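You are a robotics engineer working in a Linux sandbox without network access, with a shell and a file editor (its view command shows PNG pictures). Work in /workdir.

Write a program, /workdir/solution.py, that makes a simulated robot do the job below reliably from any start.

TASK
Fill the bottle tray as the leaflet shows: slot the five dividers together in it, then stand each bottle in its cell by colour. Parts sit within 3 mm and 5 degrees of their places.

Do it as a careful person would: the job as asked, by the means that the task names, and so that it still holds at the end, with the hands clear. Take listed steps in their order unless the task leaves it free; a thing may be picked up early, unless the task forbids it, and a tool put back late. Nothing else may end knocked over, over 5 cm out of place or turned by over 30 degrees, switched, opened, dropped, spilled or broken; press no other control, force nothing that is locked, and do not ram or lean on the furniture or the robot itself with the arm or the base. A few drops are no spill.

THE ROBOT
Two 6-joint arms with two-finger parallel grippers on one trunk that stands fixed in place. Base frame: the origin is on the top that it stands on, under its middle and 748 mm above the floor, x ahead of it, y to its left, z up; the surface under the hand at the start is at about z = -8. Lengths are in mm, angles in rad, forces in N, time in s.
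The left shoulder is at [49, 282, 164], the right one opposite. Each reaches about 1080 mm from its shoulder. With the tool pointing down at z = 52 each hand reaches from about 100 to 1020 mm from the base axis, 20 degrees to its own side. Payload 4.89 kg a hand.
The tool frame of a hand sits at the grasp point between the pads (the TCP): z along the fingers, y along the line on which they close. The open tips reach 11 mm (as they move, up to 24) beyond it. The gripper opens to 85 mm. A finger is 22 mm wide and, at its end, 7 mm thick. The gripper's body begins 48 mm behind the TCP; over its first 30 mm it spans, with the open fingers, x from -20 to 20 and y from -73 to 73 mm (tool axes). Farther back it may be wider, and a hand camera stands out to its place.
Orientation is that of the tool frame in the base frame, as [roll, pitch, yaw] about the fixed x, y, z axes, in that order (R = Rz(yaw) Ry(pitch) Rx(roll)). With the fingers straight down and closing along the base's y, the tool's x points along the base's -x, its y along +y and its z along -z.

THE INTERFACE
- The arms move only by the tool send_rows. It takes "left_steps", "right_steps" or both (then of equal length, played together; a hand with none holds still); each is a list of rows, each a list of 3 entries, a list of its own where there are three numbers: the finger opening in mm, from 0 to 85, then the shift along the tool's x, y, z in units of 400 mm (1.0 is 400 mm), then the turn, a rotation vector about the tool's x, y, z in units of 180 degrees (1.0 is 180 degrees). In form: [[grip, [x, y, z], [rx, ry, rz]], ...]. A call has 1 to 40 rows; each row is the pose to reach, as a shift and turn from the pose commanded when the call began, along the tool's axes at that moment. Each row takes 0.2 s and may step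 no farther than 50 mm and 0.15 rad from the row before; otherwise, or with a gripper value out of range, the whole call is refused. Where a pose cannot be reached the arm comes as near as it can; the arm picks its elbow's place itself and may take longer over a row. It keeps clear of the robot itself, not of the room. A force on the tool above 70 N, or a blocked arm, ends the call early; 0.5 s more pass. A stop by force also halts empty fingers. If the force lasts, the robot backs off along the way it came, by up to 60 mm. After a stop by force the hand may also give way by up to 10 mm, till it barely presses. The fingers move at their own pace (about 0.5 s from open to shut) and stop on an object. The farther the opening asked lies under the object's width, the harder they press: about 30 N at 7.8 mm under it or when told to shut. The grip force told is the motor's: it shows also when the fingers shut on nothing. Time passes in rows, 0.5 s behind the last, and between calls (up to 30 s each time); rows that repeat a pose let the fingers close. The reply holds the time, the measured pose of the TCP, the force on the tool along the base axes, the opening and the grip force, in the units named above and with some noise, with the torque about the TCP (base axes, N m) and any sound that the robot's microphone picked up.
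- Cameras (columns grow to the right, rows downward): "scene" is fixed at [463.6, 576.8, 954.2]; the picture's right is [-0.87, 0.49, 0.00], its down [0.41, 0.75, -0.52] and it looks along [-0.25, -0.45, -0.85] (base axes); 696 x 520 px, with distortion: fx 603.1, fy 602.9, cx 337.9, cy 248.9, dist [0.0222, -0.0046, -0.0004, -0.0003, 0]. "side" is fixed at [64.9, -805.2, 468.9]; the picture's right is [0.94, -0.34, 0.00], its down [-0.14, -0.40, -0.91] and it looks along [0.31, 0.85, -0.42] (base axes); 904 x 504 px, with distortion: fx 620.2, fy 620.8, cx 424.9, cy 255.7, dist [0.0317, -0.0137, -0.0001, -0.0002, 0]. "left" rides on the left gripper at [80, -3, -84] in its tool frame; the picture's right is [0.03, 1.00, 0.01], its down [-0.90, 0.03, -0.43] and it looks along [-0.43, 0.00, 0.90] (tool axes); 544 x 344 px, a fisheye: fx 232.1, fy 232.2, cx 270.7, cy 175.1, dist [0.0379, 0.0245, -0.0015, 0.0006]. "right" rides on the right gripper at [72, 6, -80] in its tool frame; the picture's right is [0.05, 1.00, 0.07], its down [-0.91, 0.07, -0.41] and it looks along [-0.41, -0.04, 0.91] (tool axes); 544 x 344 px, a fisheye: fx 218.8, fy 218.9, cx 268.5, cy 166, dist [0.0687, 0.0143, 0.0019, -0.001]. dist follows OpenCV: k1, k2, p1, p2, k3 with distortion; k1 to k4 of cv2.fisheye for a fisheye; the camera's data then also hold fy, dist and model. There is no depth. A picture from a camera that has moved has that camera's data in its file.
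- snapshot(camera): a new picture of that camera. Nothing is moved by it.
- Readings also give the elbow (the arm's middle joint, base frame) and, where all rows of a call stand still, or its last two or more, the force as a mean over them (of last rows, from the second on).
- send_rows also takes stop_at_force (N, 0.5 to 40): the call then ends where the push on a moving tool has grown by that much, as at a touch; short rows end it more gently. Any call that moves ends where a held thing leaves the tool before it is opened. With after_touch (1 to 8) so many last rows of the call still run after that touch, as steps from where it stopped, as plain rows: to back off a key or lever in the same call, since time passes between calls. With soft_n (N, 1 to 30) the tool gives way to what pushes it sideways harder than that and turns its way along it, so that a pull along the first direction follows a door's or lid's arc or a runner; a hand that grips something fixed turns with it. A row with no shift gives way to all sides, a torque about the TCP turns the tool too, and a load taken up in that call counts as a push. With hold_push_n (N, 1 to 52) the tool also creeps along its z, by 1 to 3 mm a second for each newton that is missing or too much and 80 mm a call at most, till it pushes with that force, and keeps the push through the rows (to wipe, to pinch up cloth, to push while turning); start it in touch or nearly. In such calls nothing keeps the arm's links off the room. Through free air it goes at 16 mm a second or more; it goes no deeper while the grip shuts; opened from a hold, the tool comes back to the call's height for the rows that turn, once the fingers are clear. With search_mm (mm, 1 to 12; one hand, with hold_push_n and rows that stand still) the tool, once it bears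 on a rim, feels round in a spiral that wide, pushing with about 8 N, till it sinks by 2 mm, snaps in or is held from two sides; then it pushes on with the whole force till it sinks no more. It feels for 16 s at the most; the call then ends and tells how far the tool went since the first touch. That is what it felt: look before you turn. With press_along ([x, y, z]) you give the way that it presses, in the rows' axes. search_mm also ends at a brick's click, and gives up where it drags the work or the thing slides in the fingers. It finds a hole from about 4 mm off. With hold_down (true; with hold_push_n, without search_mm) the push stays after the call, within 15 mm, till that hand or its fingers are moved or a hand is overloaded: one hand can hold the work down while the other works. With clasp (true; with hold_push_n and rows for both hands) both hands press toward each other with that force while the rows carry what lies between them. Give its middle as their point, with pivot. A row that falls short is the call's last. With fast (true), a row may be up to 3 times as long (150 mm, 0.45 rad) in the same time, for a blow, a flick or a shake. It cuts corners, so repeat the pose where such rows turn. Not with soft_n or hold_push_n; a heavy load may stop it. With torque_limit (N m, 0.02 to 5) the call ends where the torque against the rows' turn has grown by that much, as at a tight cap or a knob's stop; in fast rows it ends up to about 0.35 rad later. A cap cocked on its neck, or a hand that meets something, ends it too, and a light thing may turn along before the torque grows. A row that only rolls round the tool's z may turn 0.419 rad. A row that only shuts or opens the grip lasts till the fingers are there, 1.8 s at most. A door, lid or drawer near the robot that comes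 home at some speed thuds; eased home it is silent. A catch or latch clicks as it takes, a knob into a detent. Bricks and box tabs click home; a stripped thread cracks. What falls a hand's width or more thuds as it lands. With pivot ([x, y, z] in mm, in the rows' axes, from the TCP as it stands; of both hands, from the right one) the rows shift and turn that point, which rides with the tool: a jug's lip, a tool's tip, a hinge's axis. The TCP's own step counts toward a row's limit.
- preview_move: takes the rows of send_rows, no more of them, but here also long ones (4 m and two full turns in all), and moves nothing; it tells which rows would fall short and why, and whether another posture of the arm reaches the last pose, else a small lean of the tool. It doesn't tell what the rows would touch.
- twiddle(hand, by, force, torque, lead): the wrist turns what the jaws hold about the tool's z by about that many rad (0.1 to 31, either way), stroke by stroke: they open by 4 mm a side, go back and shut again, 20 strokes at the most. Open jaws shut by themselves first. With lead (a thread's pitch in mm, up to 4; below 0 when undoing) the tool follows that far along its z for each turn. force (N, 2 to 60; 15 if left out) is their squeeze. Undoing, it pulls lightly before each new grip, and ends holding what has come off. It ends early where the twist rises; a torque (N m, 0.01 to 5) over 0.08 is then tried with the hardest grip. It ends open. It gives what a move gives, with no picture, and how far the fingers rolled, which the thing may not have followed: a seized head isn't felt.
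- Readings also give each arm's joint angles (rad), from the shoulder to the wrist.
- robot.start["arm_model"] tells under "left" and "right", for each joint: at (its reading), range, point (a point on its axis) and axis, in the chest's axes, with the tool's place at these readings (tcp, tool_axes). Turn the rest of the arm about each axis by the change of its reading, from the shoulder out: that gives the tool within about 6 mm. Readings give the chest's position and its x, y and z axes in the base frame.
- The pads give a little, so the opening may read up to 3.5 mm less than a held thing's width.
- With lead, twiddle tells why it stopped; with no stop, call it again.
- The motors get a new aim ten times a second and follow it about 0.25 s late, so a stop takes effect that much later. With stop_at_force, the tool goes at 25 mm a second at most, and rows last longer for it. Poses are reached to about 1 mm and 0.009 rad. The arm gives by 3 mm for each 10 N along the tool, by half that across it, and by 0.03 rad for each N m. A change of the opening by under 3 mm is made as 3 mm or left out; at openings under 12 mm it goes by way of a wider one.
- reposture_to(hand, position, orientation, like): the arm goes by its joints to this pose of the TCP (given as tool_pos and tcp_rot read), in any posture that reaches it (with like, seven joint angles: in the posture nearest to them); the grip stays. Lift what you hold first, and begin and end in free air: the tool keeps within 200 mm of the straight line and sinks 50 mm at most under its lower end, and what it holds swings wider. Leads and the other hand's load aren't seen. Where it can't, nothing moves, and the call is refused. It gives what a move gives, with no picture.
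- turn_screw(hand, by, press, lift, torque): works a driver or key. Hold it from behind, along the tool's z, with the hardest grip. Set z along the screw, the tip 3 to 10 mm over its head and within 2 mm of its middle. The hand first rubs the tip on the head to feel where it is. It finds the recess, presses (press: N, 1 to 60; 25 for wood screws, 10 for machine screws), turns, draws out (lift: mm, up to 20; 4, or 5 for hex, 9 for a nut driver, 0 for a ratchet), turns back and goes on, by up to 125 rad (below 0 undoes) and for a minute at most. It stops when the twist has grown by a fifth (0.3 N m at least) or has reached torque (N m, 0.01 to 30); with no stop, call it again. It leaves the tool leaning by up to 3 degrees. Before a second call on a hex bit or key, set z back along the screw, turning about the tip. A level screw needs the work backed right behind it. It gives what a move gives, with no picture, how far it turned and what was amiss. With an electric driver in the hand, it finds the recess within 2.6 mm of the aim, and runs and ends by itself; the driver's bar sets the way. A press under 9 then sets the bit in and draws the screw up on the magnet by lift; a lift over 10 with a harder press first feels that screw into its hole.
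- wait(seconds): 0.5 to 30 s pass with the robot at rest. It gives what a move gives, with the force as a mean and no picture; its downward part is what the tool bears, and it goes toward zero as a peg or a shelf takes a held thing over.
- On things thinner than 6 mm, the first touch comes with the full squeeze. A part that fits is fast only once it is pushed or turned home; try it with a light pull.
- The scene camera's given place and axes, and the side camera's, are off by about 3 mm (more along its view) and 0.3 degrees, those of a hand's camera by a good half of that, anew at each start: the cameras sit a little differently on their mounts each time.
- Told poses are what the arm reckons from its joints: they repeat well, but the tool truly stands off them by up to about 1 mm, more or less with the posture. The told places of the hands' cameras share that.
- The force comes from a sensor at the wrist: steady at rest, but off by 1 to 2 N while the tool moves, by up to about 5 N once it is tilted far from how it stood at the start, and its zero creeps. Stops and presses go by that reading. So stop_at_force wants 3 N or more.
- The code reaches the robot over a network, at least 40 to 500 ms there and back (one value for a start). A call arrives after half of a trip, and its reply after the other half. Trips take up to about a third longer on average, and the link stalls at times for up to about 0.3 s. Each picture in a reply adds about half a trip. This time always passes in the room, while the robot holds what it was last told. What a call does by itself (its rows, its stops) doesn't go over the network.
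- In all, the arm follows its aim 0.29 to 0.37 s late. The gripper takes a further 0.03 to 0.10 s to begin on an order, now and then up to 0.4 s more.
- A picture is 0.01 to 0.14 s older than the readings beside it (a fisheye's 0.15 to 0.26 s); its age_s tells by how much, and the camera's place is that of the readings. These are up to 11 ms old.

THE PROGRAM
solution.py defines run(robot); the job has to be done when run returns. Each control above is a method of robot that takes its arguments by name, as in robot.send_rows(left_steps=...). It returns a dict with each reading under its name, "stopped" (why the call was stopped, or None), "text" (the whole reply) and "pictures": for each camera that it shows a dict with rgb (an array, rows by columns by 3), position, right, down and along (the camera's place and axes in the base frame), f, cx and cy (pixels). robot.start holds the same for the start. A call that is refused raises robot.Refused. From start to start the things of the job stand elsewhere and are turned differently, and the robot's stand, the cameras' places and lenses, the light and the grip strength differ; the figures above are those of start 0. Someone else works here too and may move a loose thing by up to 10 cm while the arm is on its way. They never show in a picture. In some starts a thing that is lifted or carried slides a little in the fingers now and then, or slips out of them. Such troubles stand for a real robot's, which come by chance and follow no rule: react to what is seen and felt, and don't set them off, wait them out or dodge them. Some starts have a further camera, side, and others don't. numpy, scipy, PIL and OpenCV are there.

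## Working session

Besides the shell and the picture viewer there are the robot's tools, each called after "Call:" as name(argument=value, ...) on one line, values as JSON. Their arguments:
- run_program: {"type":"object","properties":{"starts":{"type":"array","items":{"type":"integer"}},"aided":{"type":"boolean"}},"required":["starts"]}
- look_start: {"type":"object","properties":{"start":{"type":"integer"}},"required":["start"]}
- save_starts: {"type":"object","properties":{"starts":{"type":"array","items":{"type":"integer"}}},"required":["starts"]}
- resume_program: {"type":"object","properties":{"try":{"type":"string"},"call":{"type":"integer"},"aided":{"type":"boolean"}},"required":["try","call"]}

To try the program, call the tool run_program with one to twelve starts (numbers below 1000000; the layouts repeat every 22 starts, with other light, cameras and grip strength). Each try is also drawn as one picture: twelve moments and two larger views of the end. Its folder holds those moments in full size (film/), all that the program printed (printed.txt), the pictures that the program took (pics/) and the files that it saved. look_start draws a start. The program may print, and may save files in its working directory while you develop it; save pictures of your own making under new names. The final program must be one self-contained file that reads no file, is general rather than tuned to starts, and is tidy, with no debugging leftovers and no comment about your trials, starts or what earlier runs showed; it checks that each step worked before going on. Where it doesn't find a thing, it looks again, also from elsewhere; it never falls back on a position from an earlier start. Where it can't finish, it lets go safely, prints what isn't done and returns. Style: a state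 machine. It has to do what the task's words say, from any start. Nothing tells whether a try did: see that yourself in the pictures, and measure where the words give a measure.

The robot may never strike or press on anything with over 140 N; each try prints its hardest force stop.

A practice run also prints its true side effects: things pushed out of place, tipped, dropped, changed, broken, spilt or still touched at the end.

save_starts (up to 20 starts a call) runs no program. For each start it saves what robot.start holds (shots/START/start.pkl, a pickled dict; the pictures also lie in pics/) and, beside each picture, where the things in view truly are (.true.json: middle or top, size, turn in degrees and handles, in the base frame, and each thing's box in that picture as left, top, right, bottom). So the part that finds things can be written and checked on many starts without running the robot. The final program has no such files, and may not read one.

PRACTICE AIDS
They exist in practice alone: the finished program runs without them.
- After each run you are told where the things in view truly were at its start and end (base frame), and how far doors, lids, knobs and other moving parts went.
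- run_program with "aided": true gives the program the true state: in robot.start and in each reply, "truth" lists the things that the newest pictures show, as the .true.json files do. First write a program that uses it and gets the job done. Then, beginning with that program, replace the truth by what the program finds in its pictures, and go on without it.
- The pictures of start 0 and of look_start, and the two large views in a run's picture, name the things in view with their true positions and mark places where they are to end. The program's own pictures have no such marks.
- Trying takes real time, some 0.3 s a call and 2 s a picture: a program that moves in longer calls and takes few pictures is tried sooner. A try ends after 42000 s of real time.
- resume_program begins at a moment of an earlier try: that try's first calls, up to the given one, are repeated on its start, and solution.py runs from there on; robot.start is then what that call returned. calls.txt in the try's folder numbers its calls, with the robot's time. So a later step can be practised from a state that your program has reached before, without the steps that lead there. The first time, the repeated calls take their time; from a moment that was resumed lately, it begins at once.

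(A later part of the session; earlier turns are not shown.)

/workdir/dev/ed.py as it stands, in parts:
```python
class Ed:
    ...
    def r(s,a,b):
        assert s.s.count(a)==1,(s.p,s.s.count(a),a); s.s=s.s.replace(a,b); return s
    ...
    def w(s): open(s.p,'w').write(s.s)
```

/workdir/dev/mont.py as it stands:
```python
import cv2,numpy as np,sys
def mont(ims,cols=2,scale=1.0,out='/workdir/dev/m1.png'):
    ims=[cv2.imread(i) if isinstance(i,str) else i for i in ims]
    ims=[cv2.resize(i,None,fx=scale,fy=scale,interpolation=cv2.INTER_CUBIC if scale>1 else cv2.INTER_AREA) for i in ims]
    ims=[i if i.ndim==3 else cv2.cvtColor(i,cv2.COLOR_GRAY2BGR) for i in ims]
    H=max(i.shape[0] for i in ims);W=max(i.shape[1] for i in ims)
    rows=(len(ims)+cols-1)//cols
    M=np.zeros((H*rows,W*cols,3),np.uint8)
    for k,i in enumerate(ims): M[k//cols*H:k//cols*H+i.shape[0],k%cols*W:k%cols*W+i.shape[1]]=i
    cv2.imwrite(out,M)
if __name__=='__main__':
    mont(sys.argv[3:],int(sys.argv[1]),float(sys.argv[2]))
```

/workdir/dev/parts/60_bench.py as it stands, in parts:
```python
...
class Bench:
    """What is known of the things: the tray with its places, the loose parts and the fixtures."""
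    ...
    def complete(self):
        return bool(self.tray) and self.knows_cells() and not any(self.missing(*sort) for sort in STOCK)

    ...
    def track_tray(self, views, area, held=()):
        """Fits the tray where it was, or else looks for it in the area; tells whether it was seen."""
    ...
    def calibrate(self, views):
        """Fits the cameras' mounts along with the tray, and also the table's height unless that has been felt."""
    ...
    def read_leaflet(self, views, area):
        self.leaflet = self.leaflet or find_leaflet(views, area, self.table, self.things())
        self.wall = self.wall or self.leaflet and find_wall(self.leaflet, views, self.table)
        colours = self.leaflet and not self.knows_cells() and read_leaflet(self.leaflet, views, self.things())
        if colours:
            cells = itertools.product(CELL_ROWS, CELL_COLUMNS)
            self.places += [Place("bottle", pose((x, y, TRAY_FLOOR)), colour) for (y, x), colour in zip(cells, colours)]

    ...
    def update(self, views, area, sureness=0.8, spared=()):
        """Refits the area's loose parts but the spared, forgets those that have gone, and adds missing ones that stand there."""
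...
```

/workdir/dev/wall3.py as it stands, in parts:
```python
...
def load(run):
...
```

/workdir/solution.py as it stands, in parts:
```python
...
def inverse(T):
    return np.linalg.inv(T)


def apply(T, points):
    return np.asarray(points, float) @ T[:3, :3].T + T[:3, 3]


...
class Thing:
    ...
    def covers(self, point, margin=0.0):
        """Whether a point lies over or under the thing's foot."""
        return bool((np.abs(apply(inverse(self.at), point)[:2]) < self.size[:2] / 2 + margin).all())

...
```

```bash
cd /workdir/dev; python - <<'E'
from ed import Ed
Ed('parts/60_bench.py').r('''clear of the tray and of the known parts."""
        if self.tray and self.tray.covers(part.middle, 5):
            return False
''','''clear of the tray, the leaflet and the known parts."""
        if self.tray and self.tray.covers(part.middle, 5):
            return False
        if self.leaflet:
            aside, behind, _ = apply(inverse(self.leaflet.at), part.middle)
            if abs(aside) < self.leaflet.size[0] / 2 and behind > -15:
                return False
''').w()
E
sh build.sh final; diff final_044.py ../solution.py; md5sum ../solution.py
cat > surv.py <<'E'
from wall3 import *
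for run in sorted(glob.glob('/workdir/runs/037_*')+glob.glob('/workdir/runs/044_*'))[int(sys.argv[1])::2]:
    views,area=load(run); b=Bench({v.camera for v in views})
    for v in views: v.mount=b.mounts[v.camera]
    b.track_tray(views,area); b.calibrate(views); b.read_leaflet(views,area); b.update(views,area,sureness=0.55)
    near=max((apply(inverse(b.leaflet.at),p.middle)[1],) for p in b.loose if abs(apply(inverse(b.leaflet.at),p.middle)[0])<230)
    print(run[-3:],b.complete(),round(near[0]),end=' | ',flush=True)
E
(timeout 550 python surv.py 0 > d1.txt 2>&1 & timeout 550 python surv.py 1 > d2.txt 2>&1; wait); cat d1.txt d2.txt
```

```text
2447 solution.py
29c29,30
<          "bottle": (40.0, 40.0, 104.0), "rack": (90.0, 184.0, 28.0), "leaflet": (420.0, 2.0, 297.0)}
---
>          "bottle": (40.0, 40.0, 104.0), "rack": (90.0, 184.0, 28.0), "leaflet": (420.0, 2.0, 297.0),
>          "wall": (6000.0, 1000.0, 2500.0)}
37c38
< LEAFLET_LEAN, LEAFLET_FOOT = 0.54, 10.0
---
> LEAFLET_LEAN, LEAFLET_FOOT, LEAFLET_DEPTH = 0.54, 10.0, 200.0
263c264
< ROBOT_MARGIN = 8.0
---
> ROBOT_MARGIN, WALL_MARGIN = 8.0, 20.0
280c281
<         """A thing's boxes; the leaflet also has its prop, and behind that the wall."""
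---
>         """A thing's boxes; the leaflet also has its prop, and the wall a margin."""
282c283
<             return thing.boxes()
---
>             return [(frame, half + WALL_MARGIN * (thing.kind == "wall")) for frame, half in thing.boxes()]
284d284
<         rear = apply(foot, [(-210, 200, 0), (210, 200, 0)])[:, 0].max()
286,287c286
<                                 (foot @ pose((0, 165, 100)), np.array([205.0, 35, 110])),
<                                 (pose((rear + 160, 0, 0)), np.array([100.0, 3000, 3000]))]
---
>                                 (foot @ pose((0, 165, 100)), np.array([205.0, 35, 110]))]
987a987,1000
> def find_wall(leaflet, views, table):
>     """The wall behind the leaflet, by the long line at its foot where the table's colour ends."""
>     foot = pose((*leaflet.at[:2, 3], table), Z * yaw_of(leaflet.at))
>     walls = np.array([foot @ pose(Y * (LEAFLET_DEPTH + back), Z * turn)
>                       for back in range(0, 150, 3) for turn in np.arange(-0.25, 0.25, 0.005)])
>     points, backward = carried(walls, chain(-600 * X, 600 * X, 0, 41))[..., :3], walls[:, None, :3, 1]
>     scores = 0
>     for view in views:
>         before, behind = (view.sample(view.rgb, view.project(points + by * backward)) for by in (-9, 6))
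>         change = np.linalg.norm(before - behind, axis=-1) * (before[..., 0] > behind[..., 0])
>         scores = scores + (view.shows(points) * np.minimum(change, 0.4)).sum(1)
>     return Thing("wall", walls[np.argmax(scores)] @ pose(Y * SIZES["wall"][1] / 2))
> 
> 
1247c1260
<         self.tray = self.rack = self.leaflet = None
---
>         self.tray = self.rack = self.leaflet = self.wall = None
1357a1371
>         self.wall = self.wall or self.leaflet and find_wall(self.leaflet, views, self.table)
1383c1397
<         """Whether a part that stands here would be clear of the tray and of the known parts."""
---
>         """Whether a part that stands here would be clear of the tray, the leaflet and the known parts."""
1385a1400,1403
>         if self.leaflet:
>             aside, behind, _ = apply(inverse(self.leaflet.at), part.middle)
>             if abs(aside) < self.leaflet.size[0] / 2 and behind > -15:
>                 return False
1508c1526
<         things = [thing for thing in self.bench.things() if thing is not without]
---
>         things = [thing for thing in self.bench.things() + [self.bench.wall] if thing and thing is not without]
1932a1951
> ARM_PRESS = "hardest press of base, trunk or arm so far"
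1948c1967
<         self.calibrated = self.troubled = self.rack_drawn = False
---
>         self.calibrated = self.troubled = self.blocked = self.rack_drawn = False
1963c1982
<             self.setbacks += 1
---
>             self.setbacks, self.blocked = self.setbacks + 1, "blocked" in str(setback)
2072c2091
<             self.failures.append((move.hand, move.pick, 20.0))
---
>             self.failures.append((move.hand, move.pick, MOST_COST if self.blocked else 20.0))
2415c2434
<         """Tells what is not done, and takes the hands clear."""
---
>         """Tells what is not done and whether an arm has met anything, and takes the hands clear."""
2420a2440,2441
>         if ARM_PRESS in hands.reading:
>             print(f"An arm has pressed on something with up to {hands.reading[ARM_PRESS]}.")
ad0ddff29207e323be8406c6f79d50d3  ../solution.py
467 True -177 | 475 True -208 | 477 True -64 | 479 True -97 | 481 True -119 | 483 True -95 | 484 True -68 | 486 True -59 | 488 True -61 | 492 True -95 | 494 True -152 | 496 True -95 | 471 True -149 | 476 True -71 | 478 True -93 | 480 True -119 | 482 True -185 | 490 True -53 | 485 True -73 | 487 True -85 | 491 True -104 | 493 True -147 | 495 True -67 | 515 True -147 | 
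```

Call:
run_program(starts=[533,534,537,541,542,543,544,545,546,547,548,549], aided=false)

```text
start 533: the program ran to its end; ended at 823 s after 590 calls; force stops 0; side effects: none; picture: runs/049_start533/film.png
truly, at the start (base frame, mm): bottle tray middle [253.0, -36.0, 17.0], turned -79.0 degrees; long divider middle [194.0, 224.0, 29.0], turned -1.0 degrees; short divider middle [201.0, 296.0, 37.0], turned 180.0 degrees; short divider middle [201.0, 260.0, 37.0], turned 179.0 degrees; short divider middle [201.0, 188.0, 37.0], turned 180.0 degrees; short divider middle [201.0, 152.0, 37.0], turned 180.0 degrees; floor polish bottle middle [542.0, -185.0, 46.0], turned -57.0 degrees; floor polish bottle middle [428.0, -179.0, 46.0], turned -16.0 degrees; lemon oil bottle middle [90.0, -176.0, 46.0], turned -136.0 degrees; lemon oil bottle middle [343.0, -302.0, 46.0], turned 22.0 degrees; pine wash bottle middle [397.0, -362.0, 46.0], turned 11.0 degrees; pine wash bottle middle [213.0, -364.0, 46.0], turned -142.0 degrees; rinse aid bottle middle [487.0, -359.0, 46.0], turned 10.0 degrees; rinse aid bottle middle [263.0, -523.0, 46.0], turned 38.0 degrees; silver dip bottle middle [438.0, -257.0, 46.0], turned -67.0 degrees; silver dip bottle middle [337.0, -200.0, 46.0], turned 74.0 degrees
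truly, at the end (base frame, mm): bottle tray middle [254.0, -36.0, 17.0], turned -79.0 degrees; long divider middle [255.0, -36.0, 25.0], turned 101.0 degrees; short divider middle [241.0, 34.0, 33.0], turned -169.0 degrees; short divider middle [250.0, -13.0, 33.0], turned -169.0 degrees; short divider middle [259.0, -60.0, 33.0], turned -169.0 degrees; short divider middle [269.0, -107.0, 33.0], turned -169.0 degrees; floor polish bottle middle [211.0, 54.0, 50.0], turned -24.0 degrees; floor polish bottle middle [260.0, 64.0, 50.0], turned 18.0 degrees; lemon oil bottle middle [268.0, 16.0, 50.0], turned -147.0 degrees; lemon oil bottle middle [219.0, 7.0, 50.0], turned 78.0 degrees; pine wash bottle middle [229.0, -40.0, 50.0], turned 66.0 degrees; pine wash bottle middle [279.0, -31.0, 50.0], turned -64.0 degrees; rinse aid bottle middle [241.0, -88.0, 50.0], turned 68.0 degrees; rinse aid bottle middle [286.0, -78.0, 50.0], turned 139.0 degrees; silver dip bottle middle [250.0, -135.0, 50.0], turned -33.0 degrees; silver dip bottle middle [296.0, -125.0, 50.0], turned 85.0 degrees
lift: stopped in row 4 (right hand): the held thing left the tool; the commanded pose is now the measured one
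The tray is filled.

start 534: the program ran to its end; ended at 1043 s after 647 calls; force stops 0; side effects: none; picture: runs/049_start534/film.png
truly, at the start (base frame, mm): bottle tray middle [299.0, 44.0, 18.0], turned -87.0 degrees; long divider middle [283.0, 299.0, 30.0], turned -35.0 degrees; short divider middle [324.0, 358.0, 38.0], turned 145.0 degrees; short divider middle [303.0, 329.0, 38.0], turned 145.0 degrees; short divider middle [262.0, 269.0, 38.0], turned 145.0 degrees; short divider middle [242.0, 240.0, 38.0], turned 145.0 degrees; floor polish bottle middle [362.0, -138.0, 47.0], turned 8.0 degrees; floor polish bottle middle [216.0, -152.0, 47.0], turned 123.0 degrees; lemon oil bottle middle [437.0, -62.0, 47.0], turned -51.0 degrees; lemon oil bottle middle [292.0, -122.0, 47.0], turned -18.0 degrees; pine wash bottle middle [256.0, -288.0, 47.0], turned -147.0 degrees; pine wash bottle middle [294.0, -187.0, 47.0], turned 101.0 degrees; rinse aid bottle middle [363.0, -239.0, 47.0], turned 175.0 degrees; rinse aid bottle middle [109.0, -177.0, 47.0], turned 73.0 degrees; silver dip bottle middle [129.0, -309.0, 47.0], turned 107.0 degrees; silver dip bottle middle [337.0, -427.0, 47.0], turned 123.0 degrees
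truly, at the end (base frame, mm): bottle tray middle [300.0, 43.0, 18.0], turned -87.0 degrees; long divider middle [300.0, 43.0, 26.0], turned -87.0 degrees; short divider middle [304.0, -28.0, 34.0], turned -177.0 degrees; short divider middle [301.0, 19.0, 34.0], turned -177.0 degrees; short divider middle [295.0, 115.0, 34.0], turned 3.0 degrees; short divider middle [298.0, 67.0, 34.0], turned -177.0 degrees; floor polish bottle middle [270.0, 137.0, 51.0], turned 36.0 degrees; floor polish bottle middle [320.0, 141.0, 51.0], turned 149.0 degrees; lemon oil bottle middle [273.0, 90.0, 51.0], turned -25.0 degrees; lemon oil bottle middle [322.0, 94.0, 51.0], turned 8.0 degrees; pine wash bottle middle [323.0, 46.0, 51.0], turned -99.0 degrees; pine wash bottle middle [274.0, 41.0, 51.0], turned 127.0 degrees; rinse aid bottle middle [277.0, -6.0, 51.0], turned -136.0 degrees; rinse aid bottle middle [325.0, -4.0, 51.0], turned 105.0 degrees; silver dip bottle middle [328.0, -51.0, 51.0], turned 108.0 degrees; silver dip bottle middle [280.0, -54.0, 51.0], turned -167.0 degrees
carry: stopped in row 5 (left hand): the held thing left the tool; the commanded pose is now the measured one
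carry: stopped in row 4 (right hand): the held thing left the tool; the commanded pose is now the measured one
The tray is filled.

start 537: the program ran to its end; ended at 959 s after 678 calls; force stops 0; side effects: none; picture: runs/049_start537/film.png
truly, at the start (base frame, mm): bottle tray middle [398.0, 1065.0, 23.0], turned 45.0 degrees; long divider middle [419.0, 1354.0, 35.0], turned 1.0 degrees; short divider middle [418.0, 1426.0, 43.0], turned -179.0 degrees; short divider middle [419.0, 1390.0, 43.0], turned 2.0 degrees; short divider middle [420.0, 1318.0, 43.0], turned -179.0 degrees; short divider middle [421.0, 1282.0, 43.0], turned -179.0 degrees; floor polish bottle middle [285.0, 844.0, 52.0], turned -162.0 degrees; floor polish bottle middle [223.0, 939.0, 52.0], turned -175.0 degrees; lemon oil bottle middle [404.0, 924.0, 52.0], turned 5.0 degrees; lemon oil bottle middle [371.0, 756.0, 52.0], turned 6.0 degrees; pine wash bottle middle [480.0, 834.0, 52.0], turned -82.0 degrees; pine wash bottle middle [168.0, 840.0, 52.0], turned -4.0 degrees; rinse aid bottle middle [260.0, 670.0, 52.0], turned 162.0 degrees; rinse aid bottle middle [317.0, 917.0, 52.0], turned 45.0 degrees; silver dip bottle middle [533.0, 883.0, 52.0], turned 12.0 degrees; silver dip bottle middle [352.0, 679.0, 52.0], turned -178.0 degrees
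truly, at the end (base frame, mm): bottle tray middle [393.0, 1071.0, 23.0], turned 46.0 degrees; long divider middle [393.0, 1071.0, 31.0], turned 45.0 degrees; short divider middle [342.0, 1020.0, 39.0], turned 136.0 degrees; short divider middle [376.0, 1054.0, 39.0], turned -44.0 degrees; short divider middle [410.0, 1088.0, 39.0], turned 136.0 degrees; short divider middle [443.0, 1122.0, 39.0], turned 135.0 degrees; floor polish bottle middle [477.0, 1123.0, 56.0], turned -161.0 degrees; floor polish bottle middle [442.0, 1157.0, 56.0], turned -174.0 degrees; lemon oil bottle middle [409.0, 1123.0, 56.0], turned 6.0 degrees; lemon oil bottle middle [445.0, 1089.0, 56.0], turned 12.0 degrees; pine wash bottle middle [376.0, 1087.0, 56.0], turned -59.0 degrees; pine wash bottle middle [410.0, 1053.0, 56.0], turned -29.0 degrees; rinse aid bottle middle [377.0, 1019.0, 56.0], turned 167.0 degrees; rinse aid bottle middle [342.0, 1054.0, 56.0], turned 46.0 degrees; silver dip bottle middle [308.0, 1020.0, 56.0], turned 35.0 degrees; silver dip bottle middle [343.0, 987.0, 56.0], turned -155.0 degrees
approach: the short divider is not where it was
carry: stopped in row 9 (left hand): the held thing left the tool; the commanded pose is now the measured one
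lift: stopped in row 4 (left hand): the held thing left the tool; the commanded pose is now the measured one
The tray is filled.

start 541: the program ran to its end; ended at 826 s after 571 calls; force stops 0; side effects: none; picture: runs/049_start541/film.png
truly, at the start (base frame, mm): bottle tray middle [343.0, 4.0, 22.0], turned 92.0 degrees; long divider middle [327.0, 344.0, 34.0], turned 8.0 degrees; short divider middle [318.0, 415.0, 42.0], turned -172.0 degrees; short divider middle [323.0, 380.0, 42.0], turned -172.0 degrees; short divider middle [332.0, 308.0, 42.0], turned -172.0 degrees; short divider middle [337.0, 273.0, 42.0], turned -172.0 degrees; floor polish bottle middle [204.0, -414.0, 51.0], turned -107.0 degrees; floor polish bottle middle [367.0, -249.0, 51.0], turned 104.0 degrees; lemon oil bottle middle [153.0, -54.0, 51.0], turned 82.0 degrees; lemon oil bottle middle [592.0, -170.0, 51.0], turned 168.0 degrees; pine wash bottle middle [493.0, -295.0, 51.0], turned -27.0 degrees; pine wash bottle middle [482.0, -364.0, 51.0], turned -19.0 degrees; rinse aid bottle middle [257.0, -215.0, 51.0], turned -4.0 degrees; rinse aid bottle middle [287.0, -316.0, 51.0], turned -91.0 degrees; silver dip bottle middle [328.0, -167.0, 51.0], turned -165.0 degrees; silver dip bottle middle [155.0, -318.0, 51.0], turned -93.0 degrees
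truly, at the end (base frame, mm): bottle tray middle [344.0, 2.0, 22.0], turned 92.0 degrees; long divider middle [344.0, 2.0, 30.0], turned -88.0 degrees; short divider middle [341.0, 74.0, 38.0], turned 2.0 degrees; short divider middle [343.0, 26.0, 38.0], turned 2.0 degrees; short divider middle [344.0, -22.0, 38.0], turned -178.0 degrees; short divider middle [346.0, -70.0, 38.0], turned -178.0 degrees; floor polish bottle middle [363.0, 99.0, 55.0], turned -37.0 degrees; floor polish bottle middle [314.0, 97.0, 55.0], turned 151.0 degrees; lemon oil bottle middle [366.0, 50.0, 55.0], turned 62.0 degrees; lemon oil bottle middle [317.0, 49.0, 55.0], turned -167.0 degrees; pine wash bottle middle [320.0, 1.0, 55.0], turned 19.0 degrees; pine wash bottle middle [367.0, 4.0, 55.0], turned 28.0 degrees; rinse aid bottle middle [321.0, -47.0, 55.0], turned 21.0 degrees; rinse aid bottle middle [370.0, -46.0, 55.0], turned -44.0 degrees; silver dip bottle middle [323.0, -94.0, 55.0], turned -141.0 degrees; silver dip bottle middle [370.0, -92.0, 55.0], turned -69.0 degrees
The tray is filled.

start 542: the program ran to its end; ended at 944 s after 598 calls; force stops 0; side effects: none; picture: runs/049_start542/film.png
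truly, at the start (base frame, mm): bottle tray middle [219.0, 51.0, 15.0], turned 169.0 degrees; long divider middle [371.0, 375.0, 27.0], turned -7.0 degrees; short divider middle [380.0, 446.0, 35.0], turned 173.0 degrees; short divider middle [375.0, 410.0, 35.0], turned 173.0 degrees; short divider middle [366.0, 339.0, 35.0], turned 173.0 degrees; short divider middle [362.0, 303.0, 35.0], turned 173.0 degrees; floor polish bottle middle [558.0, -171.0, 44.0], turned -122.0 degrees; floor polish bottle middle [449.0, -207.0, 44.0], turned -169.0 degrees; lemon oil bottle middle [428.0, -83.0, 44.0], turned -9.0 degrees; lemon oil bottle middle [272.0, -204.0, 44.0], turned 21.0 degrees; pine wash bottle middle [417.0, -344.0, 44.0], turned -70.0 degrees; pine wash bottle middle [326.0, -142.0, 44.0], turned 176.0 degrees; rinse aid bottle middle [180.0, -135.0, 44.0], turned 56.0 degrees; rinse aid bottle middle [354.0, -352.0, 44.0], turned 9.0 degrees; silver dip bottle middle [385.0, -127.0, 44.0], turned -1.0 degrees; silver dip bottle middle [272.0, -380.0, 44.0], turned -77.0 degrees
truly, at the end (base frame, mm): bottle tray middle [221.0, 50.0, 15.0], turned 169.0 degrees; long divider middle [221.0, 50.0, 23.0], turned -11.0 degrees; short divider middle [244.0, 46.0, 31.0], turned 79.0 degrees; short divider middle [150.0, 64.0, 31.0], turned 79.0 degrees; short divider middle [197.0, 55.0, 31.0], turned 79.0 degrees; short divider middle [291.0, 36.0, 31.0], turned 78.0 degrees; floor polish bottle middle [122.0, 45.0, 48.0], turned -88.0 degrees; floor polish bottle middle [132.0, 93.0, 48.0], turned -113.0 degrees; lemon oil bottle middle [169.0, 38.0, 48.0], turned 24.0 degrees; lemon oil bottle middle [179.0, 82.0, 48.0], turned 54.0 degrees;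 pine wash bottle middle [225.0, 74.0, 48.0], turned -14.0 degrees; pine wash bottle middle [214.0, 26.0, 48.0], turned -151.0 degrees; rinse aid bottle middle [264.0, 19.0, 48.0], turned 68.0 degrees; rinse aid bottle middle [272.0, 64.0, 48.0], turned 66.0 degrees; silver dip bottle middle [312.0, 8.0, 48.0], turned 9.0 degrees; silver dip bottle middle [320.0, 55.0, 48.0], turned 2.0 degrees
The tray is filled.

start 543: the program ran to its end; ended at 675 s after 511 calls; force stops 0; side effects: none; picture: runs/049_start543/film.png
truly, at the start (base frame, mm): bottle tray middle [294.0, 60.0, 16.0], turned -105.0 degrees; long divider middle [348.0, 299.0, 28.0], turned 2.0 degrees; short divider middle [345.0, 371.0, 36.0], turned -178.0 degrees; short divider middle [347.0, 335.0, 36.0], turned -178.0 degrees; short divider middle [350.0, 263.0, 36.0], turned -178.0 degrees; short divider middle [351.0, 227.0, 36.0], turned -178.0 degrees; floor polish bottle middle [258.0, -134.0, 45.0], turned 21.0 degrees; floor polish bottle middle [124.0, -211.0, 45.0], turned -144.0 degrees; lemon oil bottle middle [452.0, -168.0, 45.0], turned 176.0 degrees; lemon oil bottle middle [466.0, -275.0, 45.0], turned 132.0 degrees; pine wash bottle middle [112.0, -29.0, 45.0], turned 90.0 degrees; pine wash bottle middle [270.0, -263.0, 45.0], turned -23.0 degrees; rinse aid bottle middle [387.0, -247.0, 45.0], turned 18.0 degrees; rinse aid bottle middle [198.0, -223.0, 45.0], turned 8.0 degrees; silver dip bottle middle [266.0, -333.0, 45.0], turned 44.0 degrees; silver dip bottle middle [392.0, -27.0, 45.0], turned 11.0 degrees
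truly, at the end (base frame, mm): bottle tray middle [295.0, 60.0, 16.0], turned -105.0 degrees; long divider middle [295.0, 60.0, 24.0], turned -105.0 degrees; short divider middle [314.0, 129.0, 32.0], turned 165.0 degrees; short divider middle [301.0, 83.0, 32.0], turned 165.0 degrees; short divider middle [288.0, 36.0, 32.0], turned 165.0 degrees; short divider middle [276.0, -10.0, 32.0], turned 165.0 degrees; floor polish bottle middle [295.0, 159.0, 49.0], turned 28.0 degrees; floor polish bottle middle [344.0, 146.0, 49.0], turned -115.0 degrees; lemon oil bottle middle [285.0, 113.0, 49.0], turned -155.0 degrees; lemon oil bottle middle [332.0, 101.0, 49.0], turned -176.0 degrees; pine wash bottle middle [271.0, 66.0, 49.0], turned 75.0 degrees; pine wash bottle middle [318.0, 54.0, 49.0], turned 29.0 degrees; rinse aid bottle middle [258.0, 19.0, 49.0], turned 48.0 degrees; rinse aid bottle middle [304.0, 7.0, 49.0], turned 16.0 degrees; silver dip bottle middle [294.0, -40.0, 49.0], turned 97.0 degrees; silver dip bottle middle [245.0, -27.0, 49.0], turned 18.0 degrees
The tray is filled.

start 544: the program ran to its end; ended at 968 s after 642 calls; force stops 0; side effects: none; picture: runs/049_start544/film.png
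truly, at the start (base frame, mm): bottle tray middle [231.0, 153.0, 18.0], turned -7.0 degrees; long divider middle [301.0, 353.0, 30.0], turned 21.0 degrees; short divider middle [275.0, 421.0, 38.0], turned -159.0 degrees; short divider middle [288.0, 387.0, 38.0], turned -159.0 degrees; short divider middle [314.0, 320.0, 38.0], turned -159.0 degrees; short divider middle [327.0, 286.0, 38.0], turned -159.0 degrees; floor polish bottle middle [24.0, -198.0, 47.0], turned -30.0 degrees; floor polish bottle middle [133.0, -76.0, 47.0], turned -38.0 degrees; lemon oil bottle middle [382.0, -27.0, 47.0], turned -93.0 degrees; lemon oil bottle middle [11.0, -91.0, 47.0], turned -125.0 degrees; pine wash bottle middle [206.0, -306.0, 47.0], turned -63.0 degrees; pine wash bottle middle [256.0, -130.0, 47.0], turned -93.0 degrees; rinse aid bottle middle [309.0, -212.0, 47.0], turned 54.0 degrees; rinse aid bottle middle [313.0, -277.0, 47.0], turned 21.0 degrees; silver dip bottle middle [388.0, -198.0, 47.0], turned -9.0 degrees; silver dip bottle middle [264.0, -370.0, 47.0], turned 12.0 degrees
truly, at the end (base frame, mm): bottle tray middle [142.0, 181.0, 18.0], turned -7.0 degrees; long divider middle [143.0, 181.0, 26.0], turned -7.0 degrees; short divider middle [71.0, 190.0, 34.0], turned 83.0 degrees; short divider middle [119.0, 184.0, 34.0], turned 83.0 degrees; short divider middle [166.0, 178.0, 34.0], turned 83.0 degrees; short divider middle [214.0, 172.0, 34.0], turned 83.0 degrees; floor polish bottle middle [51.0, 217.0, 51.0], turned -18.0 degrees; floor polish bottle middle [43.0, 168.0, 51.0], turned -21.0 degrees; lemon oil bottle middle [93.0, 164.0, 51.0], turned -56.0 degrees; lemon oil bottle middle [98.0, 211.0, 51.0], turned -155.0 degrees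; pine wash bottle middle [145.0, 204.0, 51.0], turned -3.0 degrees; pine wash bottle middle [138.0, 158.0, 51.0], turned -55.0 degrees; rinse aid bottle middle [188.0, 151.0, 51.0], turned 93.0 degrees; rinse aid bottle middle [194.0, 199.0, 51.0], turned 80.0 degrees; silver dip bottle middle [236.0, 146.0, 51.0], turned 29.0 degrees; silver dip bottle middle [241.0, 194.0, 51.0], turned 94.0 degrees
calibrate: the pictures do not agree on where the tray is
The tray is filled.

start 545: the program ran to its end; ended at 1057 s after 568 calls; force stops 0; side effects: none; picture: runs/049_start545/film.png
truly, at the start (base frame, mm): bottle tray middle [322.0, 47.0, 18.0], turned -69.0 degrees; long divider middle [414.0, 309.0, 30.0], turned -36.0 degrees; short divider middle [454.0, 370.0, 38.0], turned 144.0 degrees; short divider middle [432.0, 340.0, 38.0], turned 144.0 degrees; short divider middle [390.0, 282.0, 38.0], turned 144.0 degrees; short divider middle [369.0, 253.0, 38.0], turned 144.0 degrees; floor polish bottle middle [497.0, -307.0, 47.0], turned -5.0 degrees; floor polish bottle middle [386.0, -178.0, 47.0], turned 88.0 degrees; lemon oil bottle middle [574.0, -201.0, 47.0], turned -154.0 degrees; lemon oil bottle middle [171.0, -291.0, 47.0], turned -66.0 degrees; pine wash bottle middle [463.0, -121.0, 47.0], turned -173.0 degrees; pine wash bottle middle [238.0, -123.0, 47.0], turned 165.0 degrees; rinse aid bottle middle [129.0, -77.0, 47.0], turned 93.0 degrees; rinse aid bottle middle [262.0, -389.0, 47.0], turned -127.0 degrees; silver dip bottle middle [437.0, -258.0, 47.0], turned 37.0 degrees; silver dip bottle middle [261.0, -241.0, 47.0], turned -21.0 degrees
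truly, at the end (base frame, mm): bottle tray middle [322.0, 46.0, 18.0], turned -69.0 degrees; long divider middle [322.0, 46.0, 26.0], turned -69.0 degrees; short divider middle [347.0, -21.0, 34.0], turned 21.0 degrees; short divider middle [330.0, 23.0, 34.0], turned 21.0 degrees; short divider middle [313.0, 68.0, 34.0], turned -159.0 degrees; short divider middle [296.0, 113.0, 34.0], turned -159.0 degrees; floor polish bottle middle [266.0, 128.0, 51.0], turned 61.0 degrees; floor polish bottle middle [311.0, 145.0, 51.0], turned 132.0 degrees; lemon oil bottle middle [283.0, 83.0, 51.0], turned -104.0 degrees; lemon oil bottle middle [327.0, 100.0, 51.0], turned -45.0 degrees; pine wash bottle middle [299.0, 36.0, 51.0], turned -149.0 degrees; pine wash bottle middle [345.0, 55.0, 51.0], turned -174.0 degrees; rinse aid bottle middle [317.0, -8.0, 51.0], turned 73.0 degrees; rinse aid bottle middle [363.0, 10.0, 51.0], turned -59.0 degrees; silver dip bottle middle [335.0, -51.0, 51.0], turned 80.0 degrees; silver dip bottle middle [379.0, -35.0, 51.0], turned 0.0 degrees
lift: stopped in row 7 (left hand): the held thing left the tool; the commanded pose is now the measured one
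The tray is filled.

start 546: the program ran to its end; ended at 881 s after 613 calls; force stops 0; side effects: none; picture: runs/049_start546/film.png
truly, at the start (base frame, mm): bottle tray middle [312.0, 59.0, 21.0], turned -86.0 degrees; long divider middle [247.0, 312.0, 33.0], turned 43.0 degrees; short divider middle [199.0, 365.0, 41.0], turned -137.0 degrees; short divider middle [223.0, 339.0, 41.0], turned -137.0 degrees; short divider middle [272.0, 286.0, 41.0], turned -137.0 degrees; short divider middle [296.0, 259.0, 41.0], turned -137.0 degrees; floor polish bottle middle [477.0, -206.0, 50.0], turned -3.0 degrees; floor polish bottle middle [314.0, -184.0, 50.0], turned 85.0 degrees; lemon oil bottle middle [556.0, -198.0, 50.0], turned -143.0 degrees; lemon oil bottle middle [265.0, -368.0, 50.0], turned 168.0 degrees; pine wash bottle middle [392.0, -255.0, 50.0], turned -67.0 degrees; pine wash bottle middle [435.0, -48.0, 50.0], turned -51.0 degrees; rinse aid bottle middle [104.0, -71.0, 50.0], turned 34.0 degrees; rinse aid bottle middle [531.0, -146.0, 50.0], turned -120.0 degrees; silver dip bottle middle [391.0, -368.0, 50.0], turned 1.0 degrees; silver dip bottle middle [401.0, -117.0, 50.0], turned 113.0 degrees
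truly, at the end (base frame, mm): bottle tray middle [312.0, 57.0, 21.0], turned -86.0 degrees; long divider middle [312.0, 57.0, 29.0], turned 94.0 degrees; short divider middle [308.0, 128.0, 37.0], turned -176.0 degrees; short divider middle [311.0, 80.0, 37.0], turned -176.0 degrees; short divider middle [314.0, 33.0, 37.0], turned -176.0 degrees; short divider middle [317.0, -15.0, 37.0], turned -176.0 degrees; floor polish bottle middle [281.0, 152.0, 54.0], turned 108.0 degrees; floor polish bottle middle [330.0, 154.0, 54.0], turned 112.0 degrees; lemon oil bottle middle [285.0, 104.0, 54.0], turned -94.0 degrees; lemon oil bottle middle [333.0, 105.0, 54.0], turned -121.0 degrees; pine wash bottle middle [336.0, 58.0, 54.0], turned -19.0 degrees; pine wash bottle middle [288.0, 55.0, 54.0], turned -28.0 degrees; rinse aid bottle middle [338.0, 11.0, 54.0], turned 15.0 degrees; rinse aid bottle middle [292.0, 6.0, 54.0], turned -94.0 degrees; silver dip bottle middle [343.0, -37.0, 54.0], turned 50.0 degrees; silver dip bottle middle [294.0, -40.0, 54.0], turned 139.0 degrees
carry: stopped in row 6 (right hand): the held thing left the tool; the commanded pose is now the measured one
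The tray is filled.

start 547: the program ran to its end; ended at 840 s after 535 calls; force stops 0; side effects: none; picture: runs/049_start547/film.png
truly, at the start (base frame, mm): bottle tray middle [207.0, 91.0, 22.0], turned -87.0 degrees; long divider middle [240.0, 369.0, 34.0], turned 33.0 degrees; short divider middle [201.0, 429.0, 42.0], turned -147.0 degrees; short divider middle [220.0, 399.0, 42.0], turned -147.0 degrees; short divider middle [259.0, 338.0, 42.0], turned -147.0 degrees; short divider middle [278.0, 308.0, 42.0], turned -147.0 degrees; floor polish bottle middle [336.0, -77.0, 51.0], turned 3.0 degrees; floor polish bottle middle [397.0, -158.0, 51.0], turned 26.0 degrees; lemon oil bottle middle [275.0, -245.0, 51.0], turned 85.0 degrees; lemon oil bottle middle [66.0, -120.0, 51.0], turned 7.0 degrees; pine wash bottle middle [223.0, -290.0, 51.0], turned -5.0 degrees; pine wash bottle middle [255.0, -146.0, 51.0], turned 138.0 degrees; rinse aid bottle middle [342.0, -334.0, 51.0], turned -150.0 degrees; rinse aid bottle middle [436.0, -222.0, 51.0], turned 168.0 degrees; silver dip bottle middle [362.0, 34.0, 51.0], turned 69.0 degrees; silver dip bottle middle [339.0, -184.0, 51.0], turned 2.0 degrees
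truly, at the end (base frame, mm): bottle tray middle [207.0, 91.0, 22.0], turned -87.0 degrees; long divider middle [207.0, 90.0, 30.0], turned 93.0 degrees; short divider middle [203.0, 162.0, 38.0], turned 3.0 degrees; short divider middle [206.0, 114.0, 38.0], turned -177.0 degrees; short divider middle [208.0, 67.0, 38.0], turned -177.0 degrees; short divider middle [211.0, 18.0, 38.0], turned -177.0 degrees; floor polish bottle middle [177.0, 186.0, 55.0], turned 29.0 degrees; floor polish bottle middle [226.0, 188.0, 55.0], turned 74.0 degrees; lemon oil bottle middle [229.0, 142.0, 55.0], turned 132.0 degrees; lemon oil bottle middle [180.0, 139.0, 55.0], turned 11.0 degrees; pine wash bottle middle [231.0, 94.0, 55.0], turned 66.0 degrees; pine wash bottle middle [183.0, 89.0, 55.0], turned 164.0 degrees; rinse aid bottle middle [234.0, 44.0, 55.0], turned -79.0 degrees; rinse aid bottle middle [185.0, 40.0, 55.0], turned -144.0 degrees; silver dip bottle middle [189.0, -5.0, 55.0], turned 50.0 degrees; silver dip bottle middle [237.0, -2.0, 55.0], turned 28.0 degrees
The tray is filled.

start 548: the program ran to its end; ended at 840 s after 552 calls; force stops 0; side effects: none; picture: runs/049_start548/film.png
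truly, at the start (base frame, mm): bottle tray middle [337.0, -18.0, 17.0], turned -89.0 degrees; long divider middle [306.0, 262.0, 29.0], turned 12.0 degrees; short divider middle [290.0, 332.0, 37.0], turned -168.0 degrees; short divider middle [298.0, 297.0, 37.0], turned -167.0 degrees; short divider middle [313.0, 227.0, 37.0], turned -168.0 degrees; short divider middle [321.0, 192.0, 37.0], turned -168.0 degrees; floor polish bottle middle [474.0, -275.0, 46.0], turned -26.0 degrees; floor polish bottle middle [398.0, -222.0, 46.0], turned -179.0 degrees; lemon oil bottle middle [314.0, -224.0, 46.0], turned -21.0 degrees; lemon oil bottle middle [476.0, -178.0, 46.0], turned 68.0 degrees; pine wash bottle middle [237.0, -393.0, 46.0], turned 116.0 degrees; pine wash bottle middle [195.0, -165.0, 46.0], turned 146.0 degrees; rinse aid bottle middle [293.0, -308.0, 46.0], turned -60.0 degrees; rinse aid bottle middle [364.0, -402.0, 46.0], turned -77.0 degrees; silver dip bottle middle [215.0, -320.0, 46.0], turned 27.0 degrees; silver dip bottle middle [222.0, -67.0, 46.0], turned 6.0 degrees
truly, at the end (base frame, mm): bottle tray middle [338.0, -18.0, 17.0], turned -89.0 degrees; long divider middle [338.0, -18.0, 25.0], turned -89.0 degrees; short divider middle [337.0, 54.0, 33.0], turned -180.0 degrees; short divider middle [337.0, 6.0, 33.0], turned -179.0 degrees; short divider middle [338.0, -42.0, 33.0], turned -179.0 degrees; short divider middle [339.0, -90.0, 33.0], turned -179.0 degrees; floor polish bottle middle [312.0, 78.0, 50.0], turned 20.0 degrees; floor polish bottle middle [360.0, 80.0, 50.0], turned -134.0 degrees; lemon oil bottle middle [361.0, 31.0, 50.0], turned 2.0 degrees; lemon oil bottle middle [312.0, 30.0, 50.0], turned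 91.0 degrees; pine wash bottle middle [360.0, -18.0, 50.0], turned 163.0 degrees; pine wash bottle middle [314.0, -18.0, 50.0], turned 147.0 degrees; rinse aid bottle middle [362.0, -65.0, 50.0], turned -14.0 degrees; rinse aid bottle middle [314.0, -66.0, 50.0], turned -10.0 degrees; silver dip bottle middle [363.0, -113.0, 50.0], turned 51.0 degrees; silver dip bottle middle [315.0, -114.0, 50.0], turned 7.0 degrees
The tray is filled.

start 549: the program ran to its end; ended at 761 s after 532 calls; force stops 0; side effects: none; picture: runs/049_start549/film.png
truly, at the start (base frame, mm): bottle tray middle [309.0, 5.0, 17.0], turned -63.0 degrees; long divider middle [273.0, 285.0, 29.0], turned -7.0 degrees; short divider middle [283.0, 357.0, 37.0], turned 173.0 degrees; short divider middle [278.0, 321.0, 37.0], turned 173.0 degrees; short divider middle [269.0, 250.0, 37.0], turned 173.0 degrees; short divider middle [264.0, 214.0, 37.0], turned -7.0 degrees; floor polish bottle middle [447.0, -320.0, 46.0], turned 101.0 degrees; floor polish bottle middle [663.0, -180.0, 46.0], turned 8.0 degrees; lemon oil bottle middle [270.0, -234.0, 46.0], turned 121.0 degrees; lemon oil bottle middle [377.0, -341.0, 46.0], turned 58.0 degrees; pine wash bottle middle [484.0, -246.0, 46.0], turned 24.0 degrees; pine wash bottle middle [370.0, -230.0, 46.0], turned -141.0 degrees; rinse aid bottle middle [193.0, -294.0, 46.0], turned 22.0 degrees; rinse aid bottle middle [297.0, -321.0, 46.0], turned 17.0 degrees; silver dip bottle middle [463.0, -140.0, 46.0], turned 103.0 degrees; silver dip bottle middle [295.0, -393.0, 46.0], turned -37.0 degrees
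truly, at the end (base frame, mm): bottle tray middle [310.0, 2.0, 17.0], turned -63.0 degrees; long divider middle [310.0, 2.0, 26.0], turned -63.0 degrees; short divider middle [277.0, 66.0, 34.0], turned 27.0 degrees; short divider middle [299.0, 23.0, 34.0], turned 27.0 degrees; short divider middle [321.0, -20.0, 33.0], turned -153.0 degrees; short divider middle [342.0, -62.0, 33.0], turned 27.0 degrees; floor polish bottle middle [288.0, 100.0, 50.0], turned 173.0 degrees; floor polish bottle middle [246.0, 76.0, 50.0], turned 36.0 degrees; lemon oil bottle middle [310.0, 56.0, 50.0], turned 148.0 degrees; lemon oil bottle middle [266.0, 34.0, 50.0], turned 107.0 degrees; pine wash bottle middle [289.0, -9.0, 50.0], turned 73.0 degrees; pine wash bottle middle [332.0, 15.0, 50.0], turned -91.0 degrees; rinse aid bottle middle [353.0, -30.0, 50.0], turned 49.0 degrees; rinse aid bottle middle [310.0, -52.0, 50.0], turned 66.0 degrees; silver dip bottle middle [331.0, -94.0, 50.0], turned 129.0 degrees; silver dip bottle middle [376.0, -74.0, 50.0], turned 12.0 degrees
The tray is filled.
```

```bash
cd /workdir/dev; cat > ends.py <<'E'
import numpy as np,sys
def check(D):
  for line in D.strip().split('\n'):
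    st,tray,lg,sh,bo=line.split('|'); f=lambda s,n:np.array(s.replace(',',' ').split(),float).reshape(-1,n)
    t=f(tray,3)[0]; c=t[0]+1j*t[1]; lg,sh,bo=f(lg,3),f(sh,3),f(bo,2); z=lambda a:a[:,0]+1j*a[:,1]
    G=np.array([-72,-24,24,72]); C=np.array([x+1j*y for x in (-96,-48,0,48,96) for y in (-24,24)])
    rel=lambda a:(z(a)-c)*np.exp(-1j*np.radians(t[2]))
    ds=np.abs(rel(sh)[:,None]-G); db=np.abs(rel(bo)[:,None]-C); cells=db.argmin(1)
    ang=np.abs((np.r_[lg[:,2]-t[2],sh[:,2]-t[2]-90]+90)%180-90).max()
    order=list(cells//2) in ([0,0,1,1,2,2,3,3,4,4],[4,4,3,3,2,2,1,1,0,0]) and len(set(cells))==10 and len(set(ds.argmin(1)))==4
    print(st,'dividers %.1f mm %.0f deg, bottles %.1f mm, order %s'%(max(ds.min(1).max(),abs(rel(lg))[0]),ang,db.min(1).max(),order))
if __name__=='__main__': check('''
533|254 -36 -79|255 -36 101|241 34 -169,250 -13 -169,259 -60 -169,269 -107 -169|211 54,260 64,268 16,219 7,229 -40,279 -31,241 -88,286 -78,250 -135,296 -125
534|300 43 -87|300 43 -87|304 -28 -177,301 19 -177,295 115 3,298 67 -177|270 137,320 141,273 90,322 94,323 46,274 41,277 -6,325 -4,328 -51,280 -54
537|393 1071 46|393 1071 45|342 1020 136,376 1054 -44,410 1088 136,443 1122 135|477 1123,442 1157,409 1123,445 1089,376 1087,410 1053,377 1019,342 1054,308 1020,343 987
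541|344 2 92|344 2 -88|341 74 2,343 26 2,344 -22 -178,346 -70 -178|363 99,314 97,366 50,317 49,320 1,367 4,321 -47,370 -46,323 -94,370 -92
542|221 50 169|221 50 -11|244 46 79,150 64 79,197 55 79,291 36 78|122 45,132 93,169 38,179 82,225 74,214 26,264 19,272 64,312 8,320 55
543|295 60 -105|295 60 -105|314 129 165,301 83 165,288 36 165,276 -10 165|295 159,344 146,285 113,332 101,271 66,318 54,258 19,304 7,294 -40,245 -27
544|142 181 -7|143 181 -7|71 190 83,119 184 83,166 178 83,214 172 83|51 217,43 168,93 164,98 211,145 204,138 158,188 151,194 199,236 146,241 194
545|322 46 -69|322 46 -69|347 -21 21,330 23 21,313 68 -159,296 113 -159|266 128,311 145,283 83,327 100,299 36,345 55,317 -8,363 10,335 -51,379 -35
546|312 57 -86|312 57 94|308 128 -176,311 80 -176,314 33 -176,317 -15 -176|281 152,330 154,285 104,333 105,336 58,288 55,338 11,292 6,343 -37,294 -40
547|207 91 -87|207 90 93|203 162 3,206 114 -177,208 67 -177,211 18 -177|177 186,226 188,229 142,180 139,231 94,183 89,234 44,185 40,189 -5,237 -2
548|338 -18 -89|338 -18 -89|337 54 -180,337 6 -179,338 -42 -179,339 -90 -179|312 78,360 80,361 31,312 30,360 -18,314 -18,362 -65,314 -66,363 -113,315 -114
549|310 2 -63|310 2 -63|277 66 27,299 23 27,321 -20 -153,342 -62 27|288 100,246 76,310 56,266 34,289 -9,332 15,353 -30,310 -52,331 -94,376 -74
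''')
E
python ends.py; python - <<'E'
import glob,cv2
from mont import mont
ims=[]
for r in sorted(glob.glob('../runs/049_*')):
    fs=sorted([f for f in glob.glob(r+'/pics/*.png') if 'left' in f or 'right' in f],key=lambda f:int(f.split('/')[-1].split('_')[0]))
    im=cv2.resize(cv2.imread(fs[-2]),(480,310)); cv2.putText(im,r[-3:],(5,20),0,0.7,(0,255,255),2); ims.append(im)
mont(ims,4)
E
md5sum ../solution.py
```

```text
533 dividers 1.3 mm 0 deg, bottles 2.3 mm, order True
534 dividers 1.2 mm 0 deg, bottles 2.2 mm, order True
537 dividers 1.3 mm 1 deg, bottles 1.8 mm, order True
541 dividers 0.8 mm 0 deg, bottles 2.7 mm, order True
542 dividers 0.8 mm 1 deg, bottles 2.5 mm, order True
543 dividers 1.1 mm 0 deg, bottles 2.0 mm, order True
544 dividers 1.0 mm 0 deg, bottles 1.8 mm, order True
545 dividers 0.8 mm 0 deg, bottles 1.6 mm, order True
546 dividers 1.3 mm 0 deg, bottles 1.6 mm, order True
547 dividers 1.1 mm 0 deg, bottles 1.9 mm, order True
548 dividers 0.6 mm 1 deg, bottles 2.0 mm, order True
549 dividers 0.7 mm 0 deg, bottles 2.2 mm, order True
ad0ddff29207e323be8406c6f79d50d3  ../solution.py
```

View /workdir/dev/m1.png

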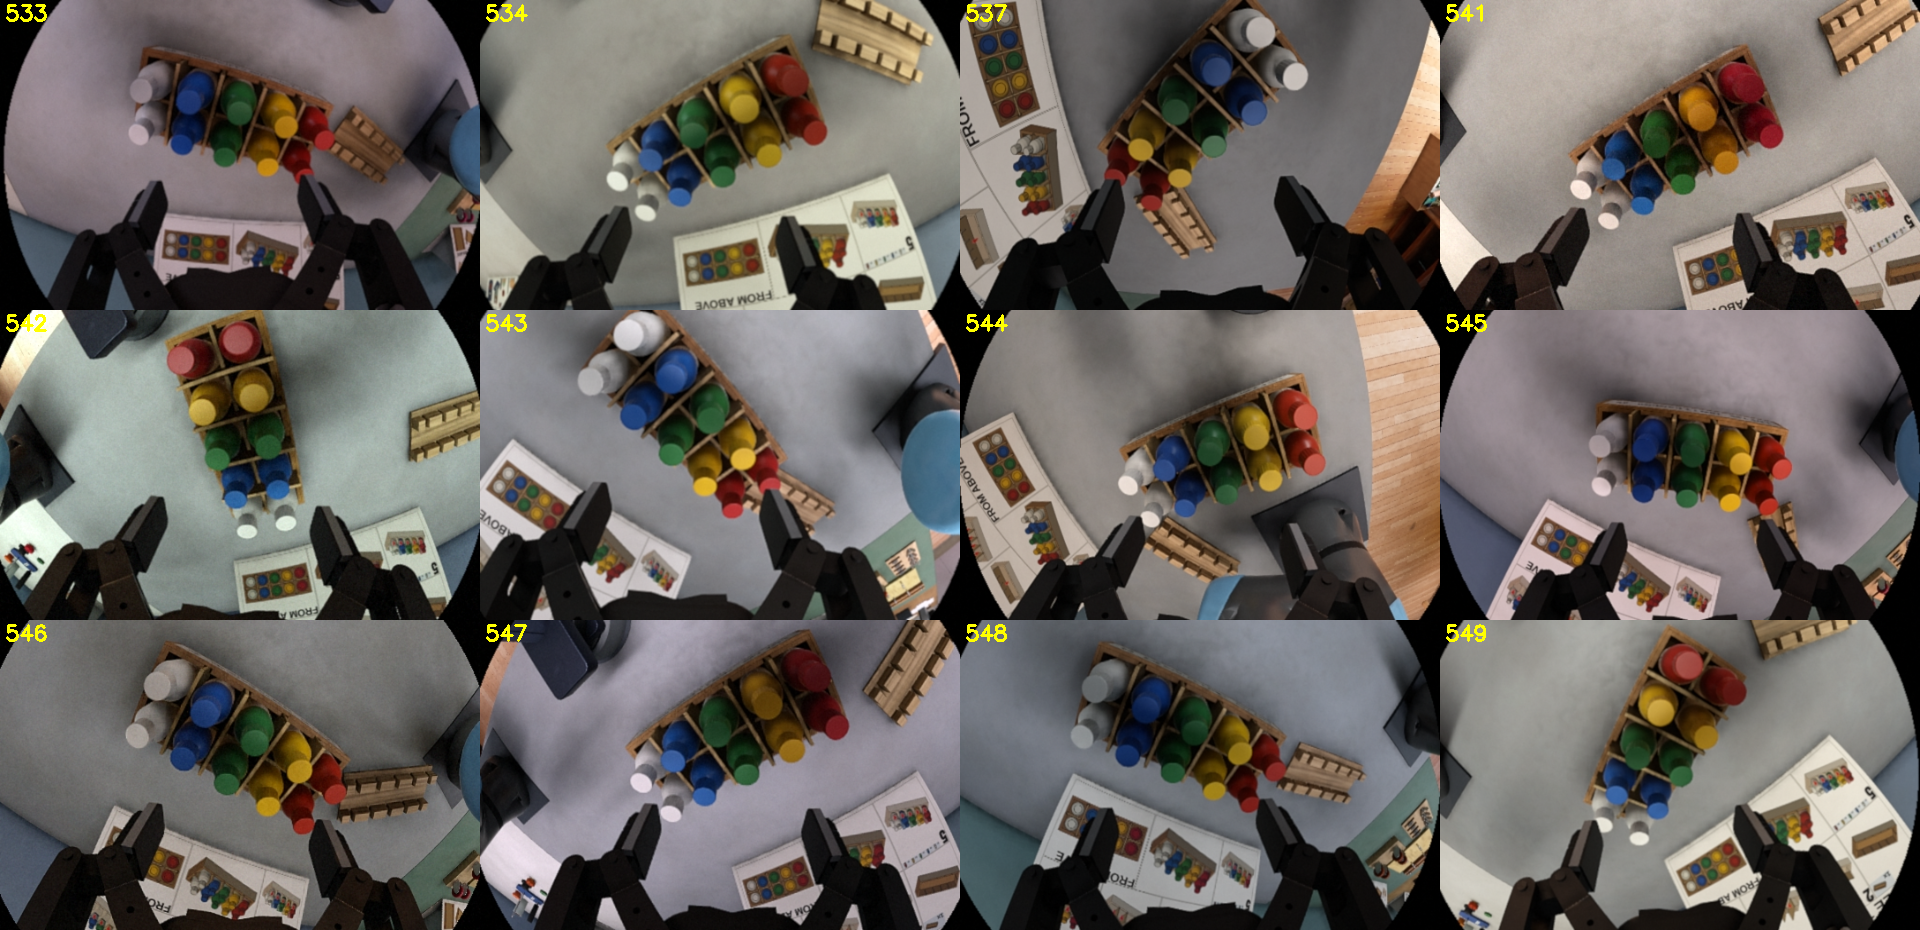

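```bash
cd /workdir/dev; python - <<'E'
import glob,cv2
from mont import mont
def pics(r): return sorted(glob.glob(r+'/pics/*.png'),key=lambda f:int(f.split('/')[-1].split('_')[0]))
def tile(f,t):
    im=cv2.resize(cv2.imread(f),(380,250)); cv2.putText(im,t+' '+f.split('/')[-1][:-4],(5,20),0,0.6,(0,255,255),2); return im
a=pics('../runs/049_start537'); print(' '.join(f.split('/')[-1][:5] for f in a[:90]))
b=pics('../runs/049_start544'); print(' '.join(f.split('/')[-1][:5] for f in b[:40]))
ims=[tile(f,'537') for f in [f for f in a if 'scene' in f][:10]]
ims+=[tile(f,'544') for f in [f for f in b if 'scene' in f][1:3]]+[tile(f,'544') for f in sorted(glob.glob('../runs/049_start544/film/*'))[1:4]]
mont(ims,5)
E
```

```text
000_s 000_l 000_r 000_s 006_l 009_l 013_l 016_l 020_l 021_s 022_s 026_l 035_l 039_l 043_l 047_l 060_l 064_l 067_l 071_l 075_l 090_l 091_s 092_s 095_l 096_s 097_s 099_l 100_s 101_s 111_l 115_l 130_l 131_s 132_s 135_l 136_s 137_s 139_l 140_s 141_s 156_l 159_l 173_l 175_s 176_s 179_l 180_s 181_s 183_l 184_s 185_s 191_l 192_s 193_s 199_l 200_s 201_s 207_l 208_s 209_s 223_l 226_l 241_l 242_s 243_s 246_l 247_s 248_s 250_l 251_s 252_s 266_l 269_l 274_l 278_l 281_l 284_l 285_s 286_s 289_l 292_l 295_l 299_l 313_l 314_s 315_s 318_l 319_s 320_s
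000_s 000_l 000_r 000_s 008_l 011_l 015_l 018_l 022_r 025_r 029_r 032_r 033_s 034_s 038_l 051_r 054_r 058_r 065_l 068_l 072_l 081_l 084_l 088_l 091_l 095_r 098_r 102_r 105_r 106_s 107_s 111_l 122_r 128_r 133_r 139_l 143_l 146_l 152_r 169_r
```

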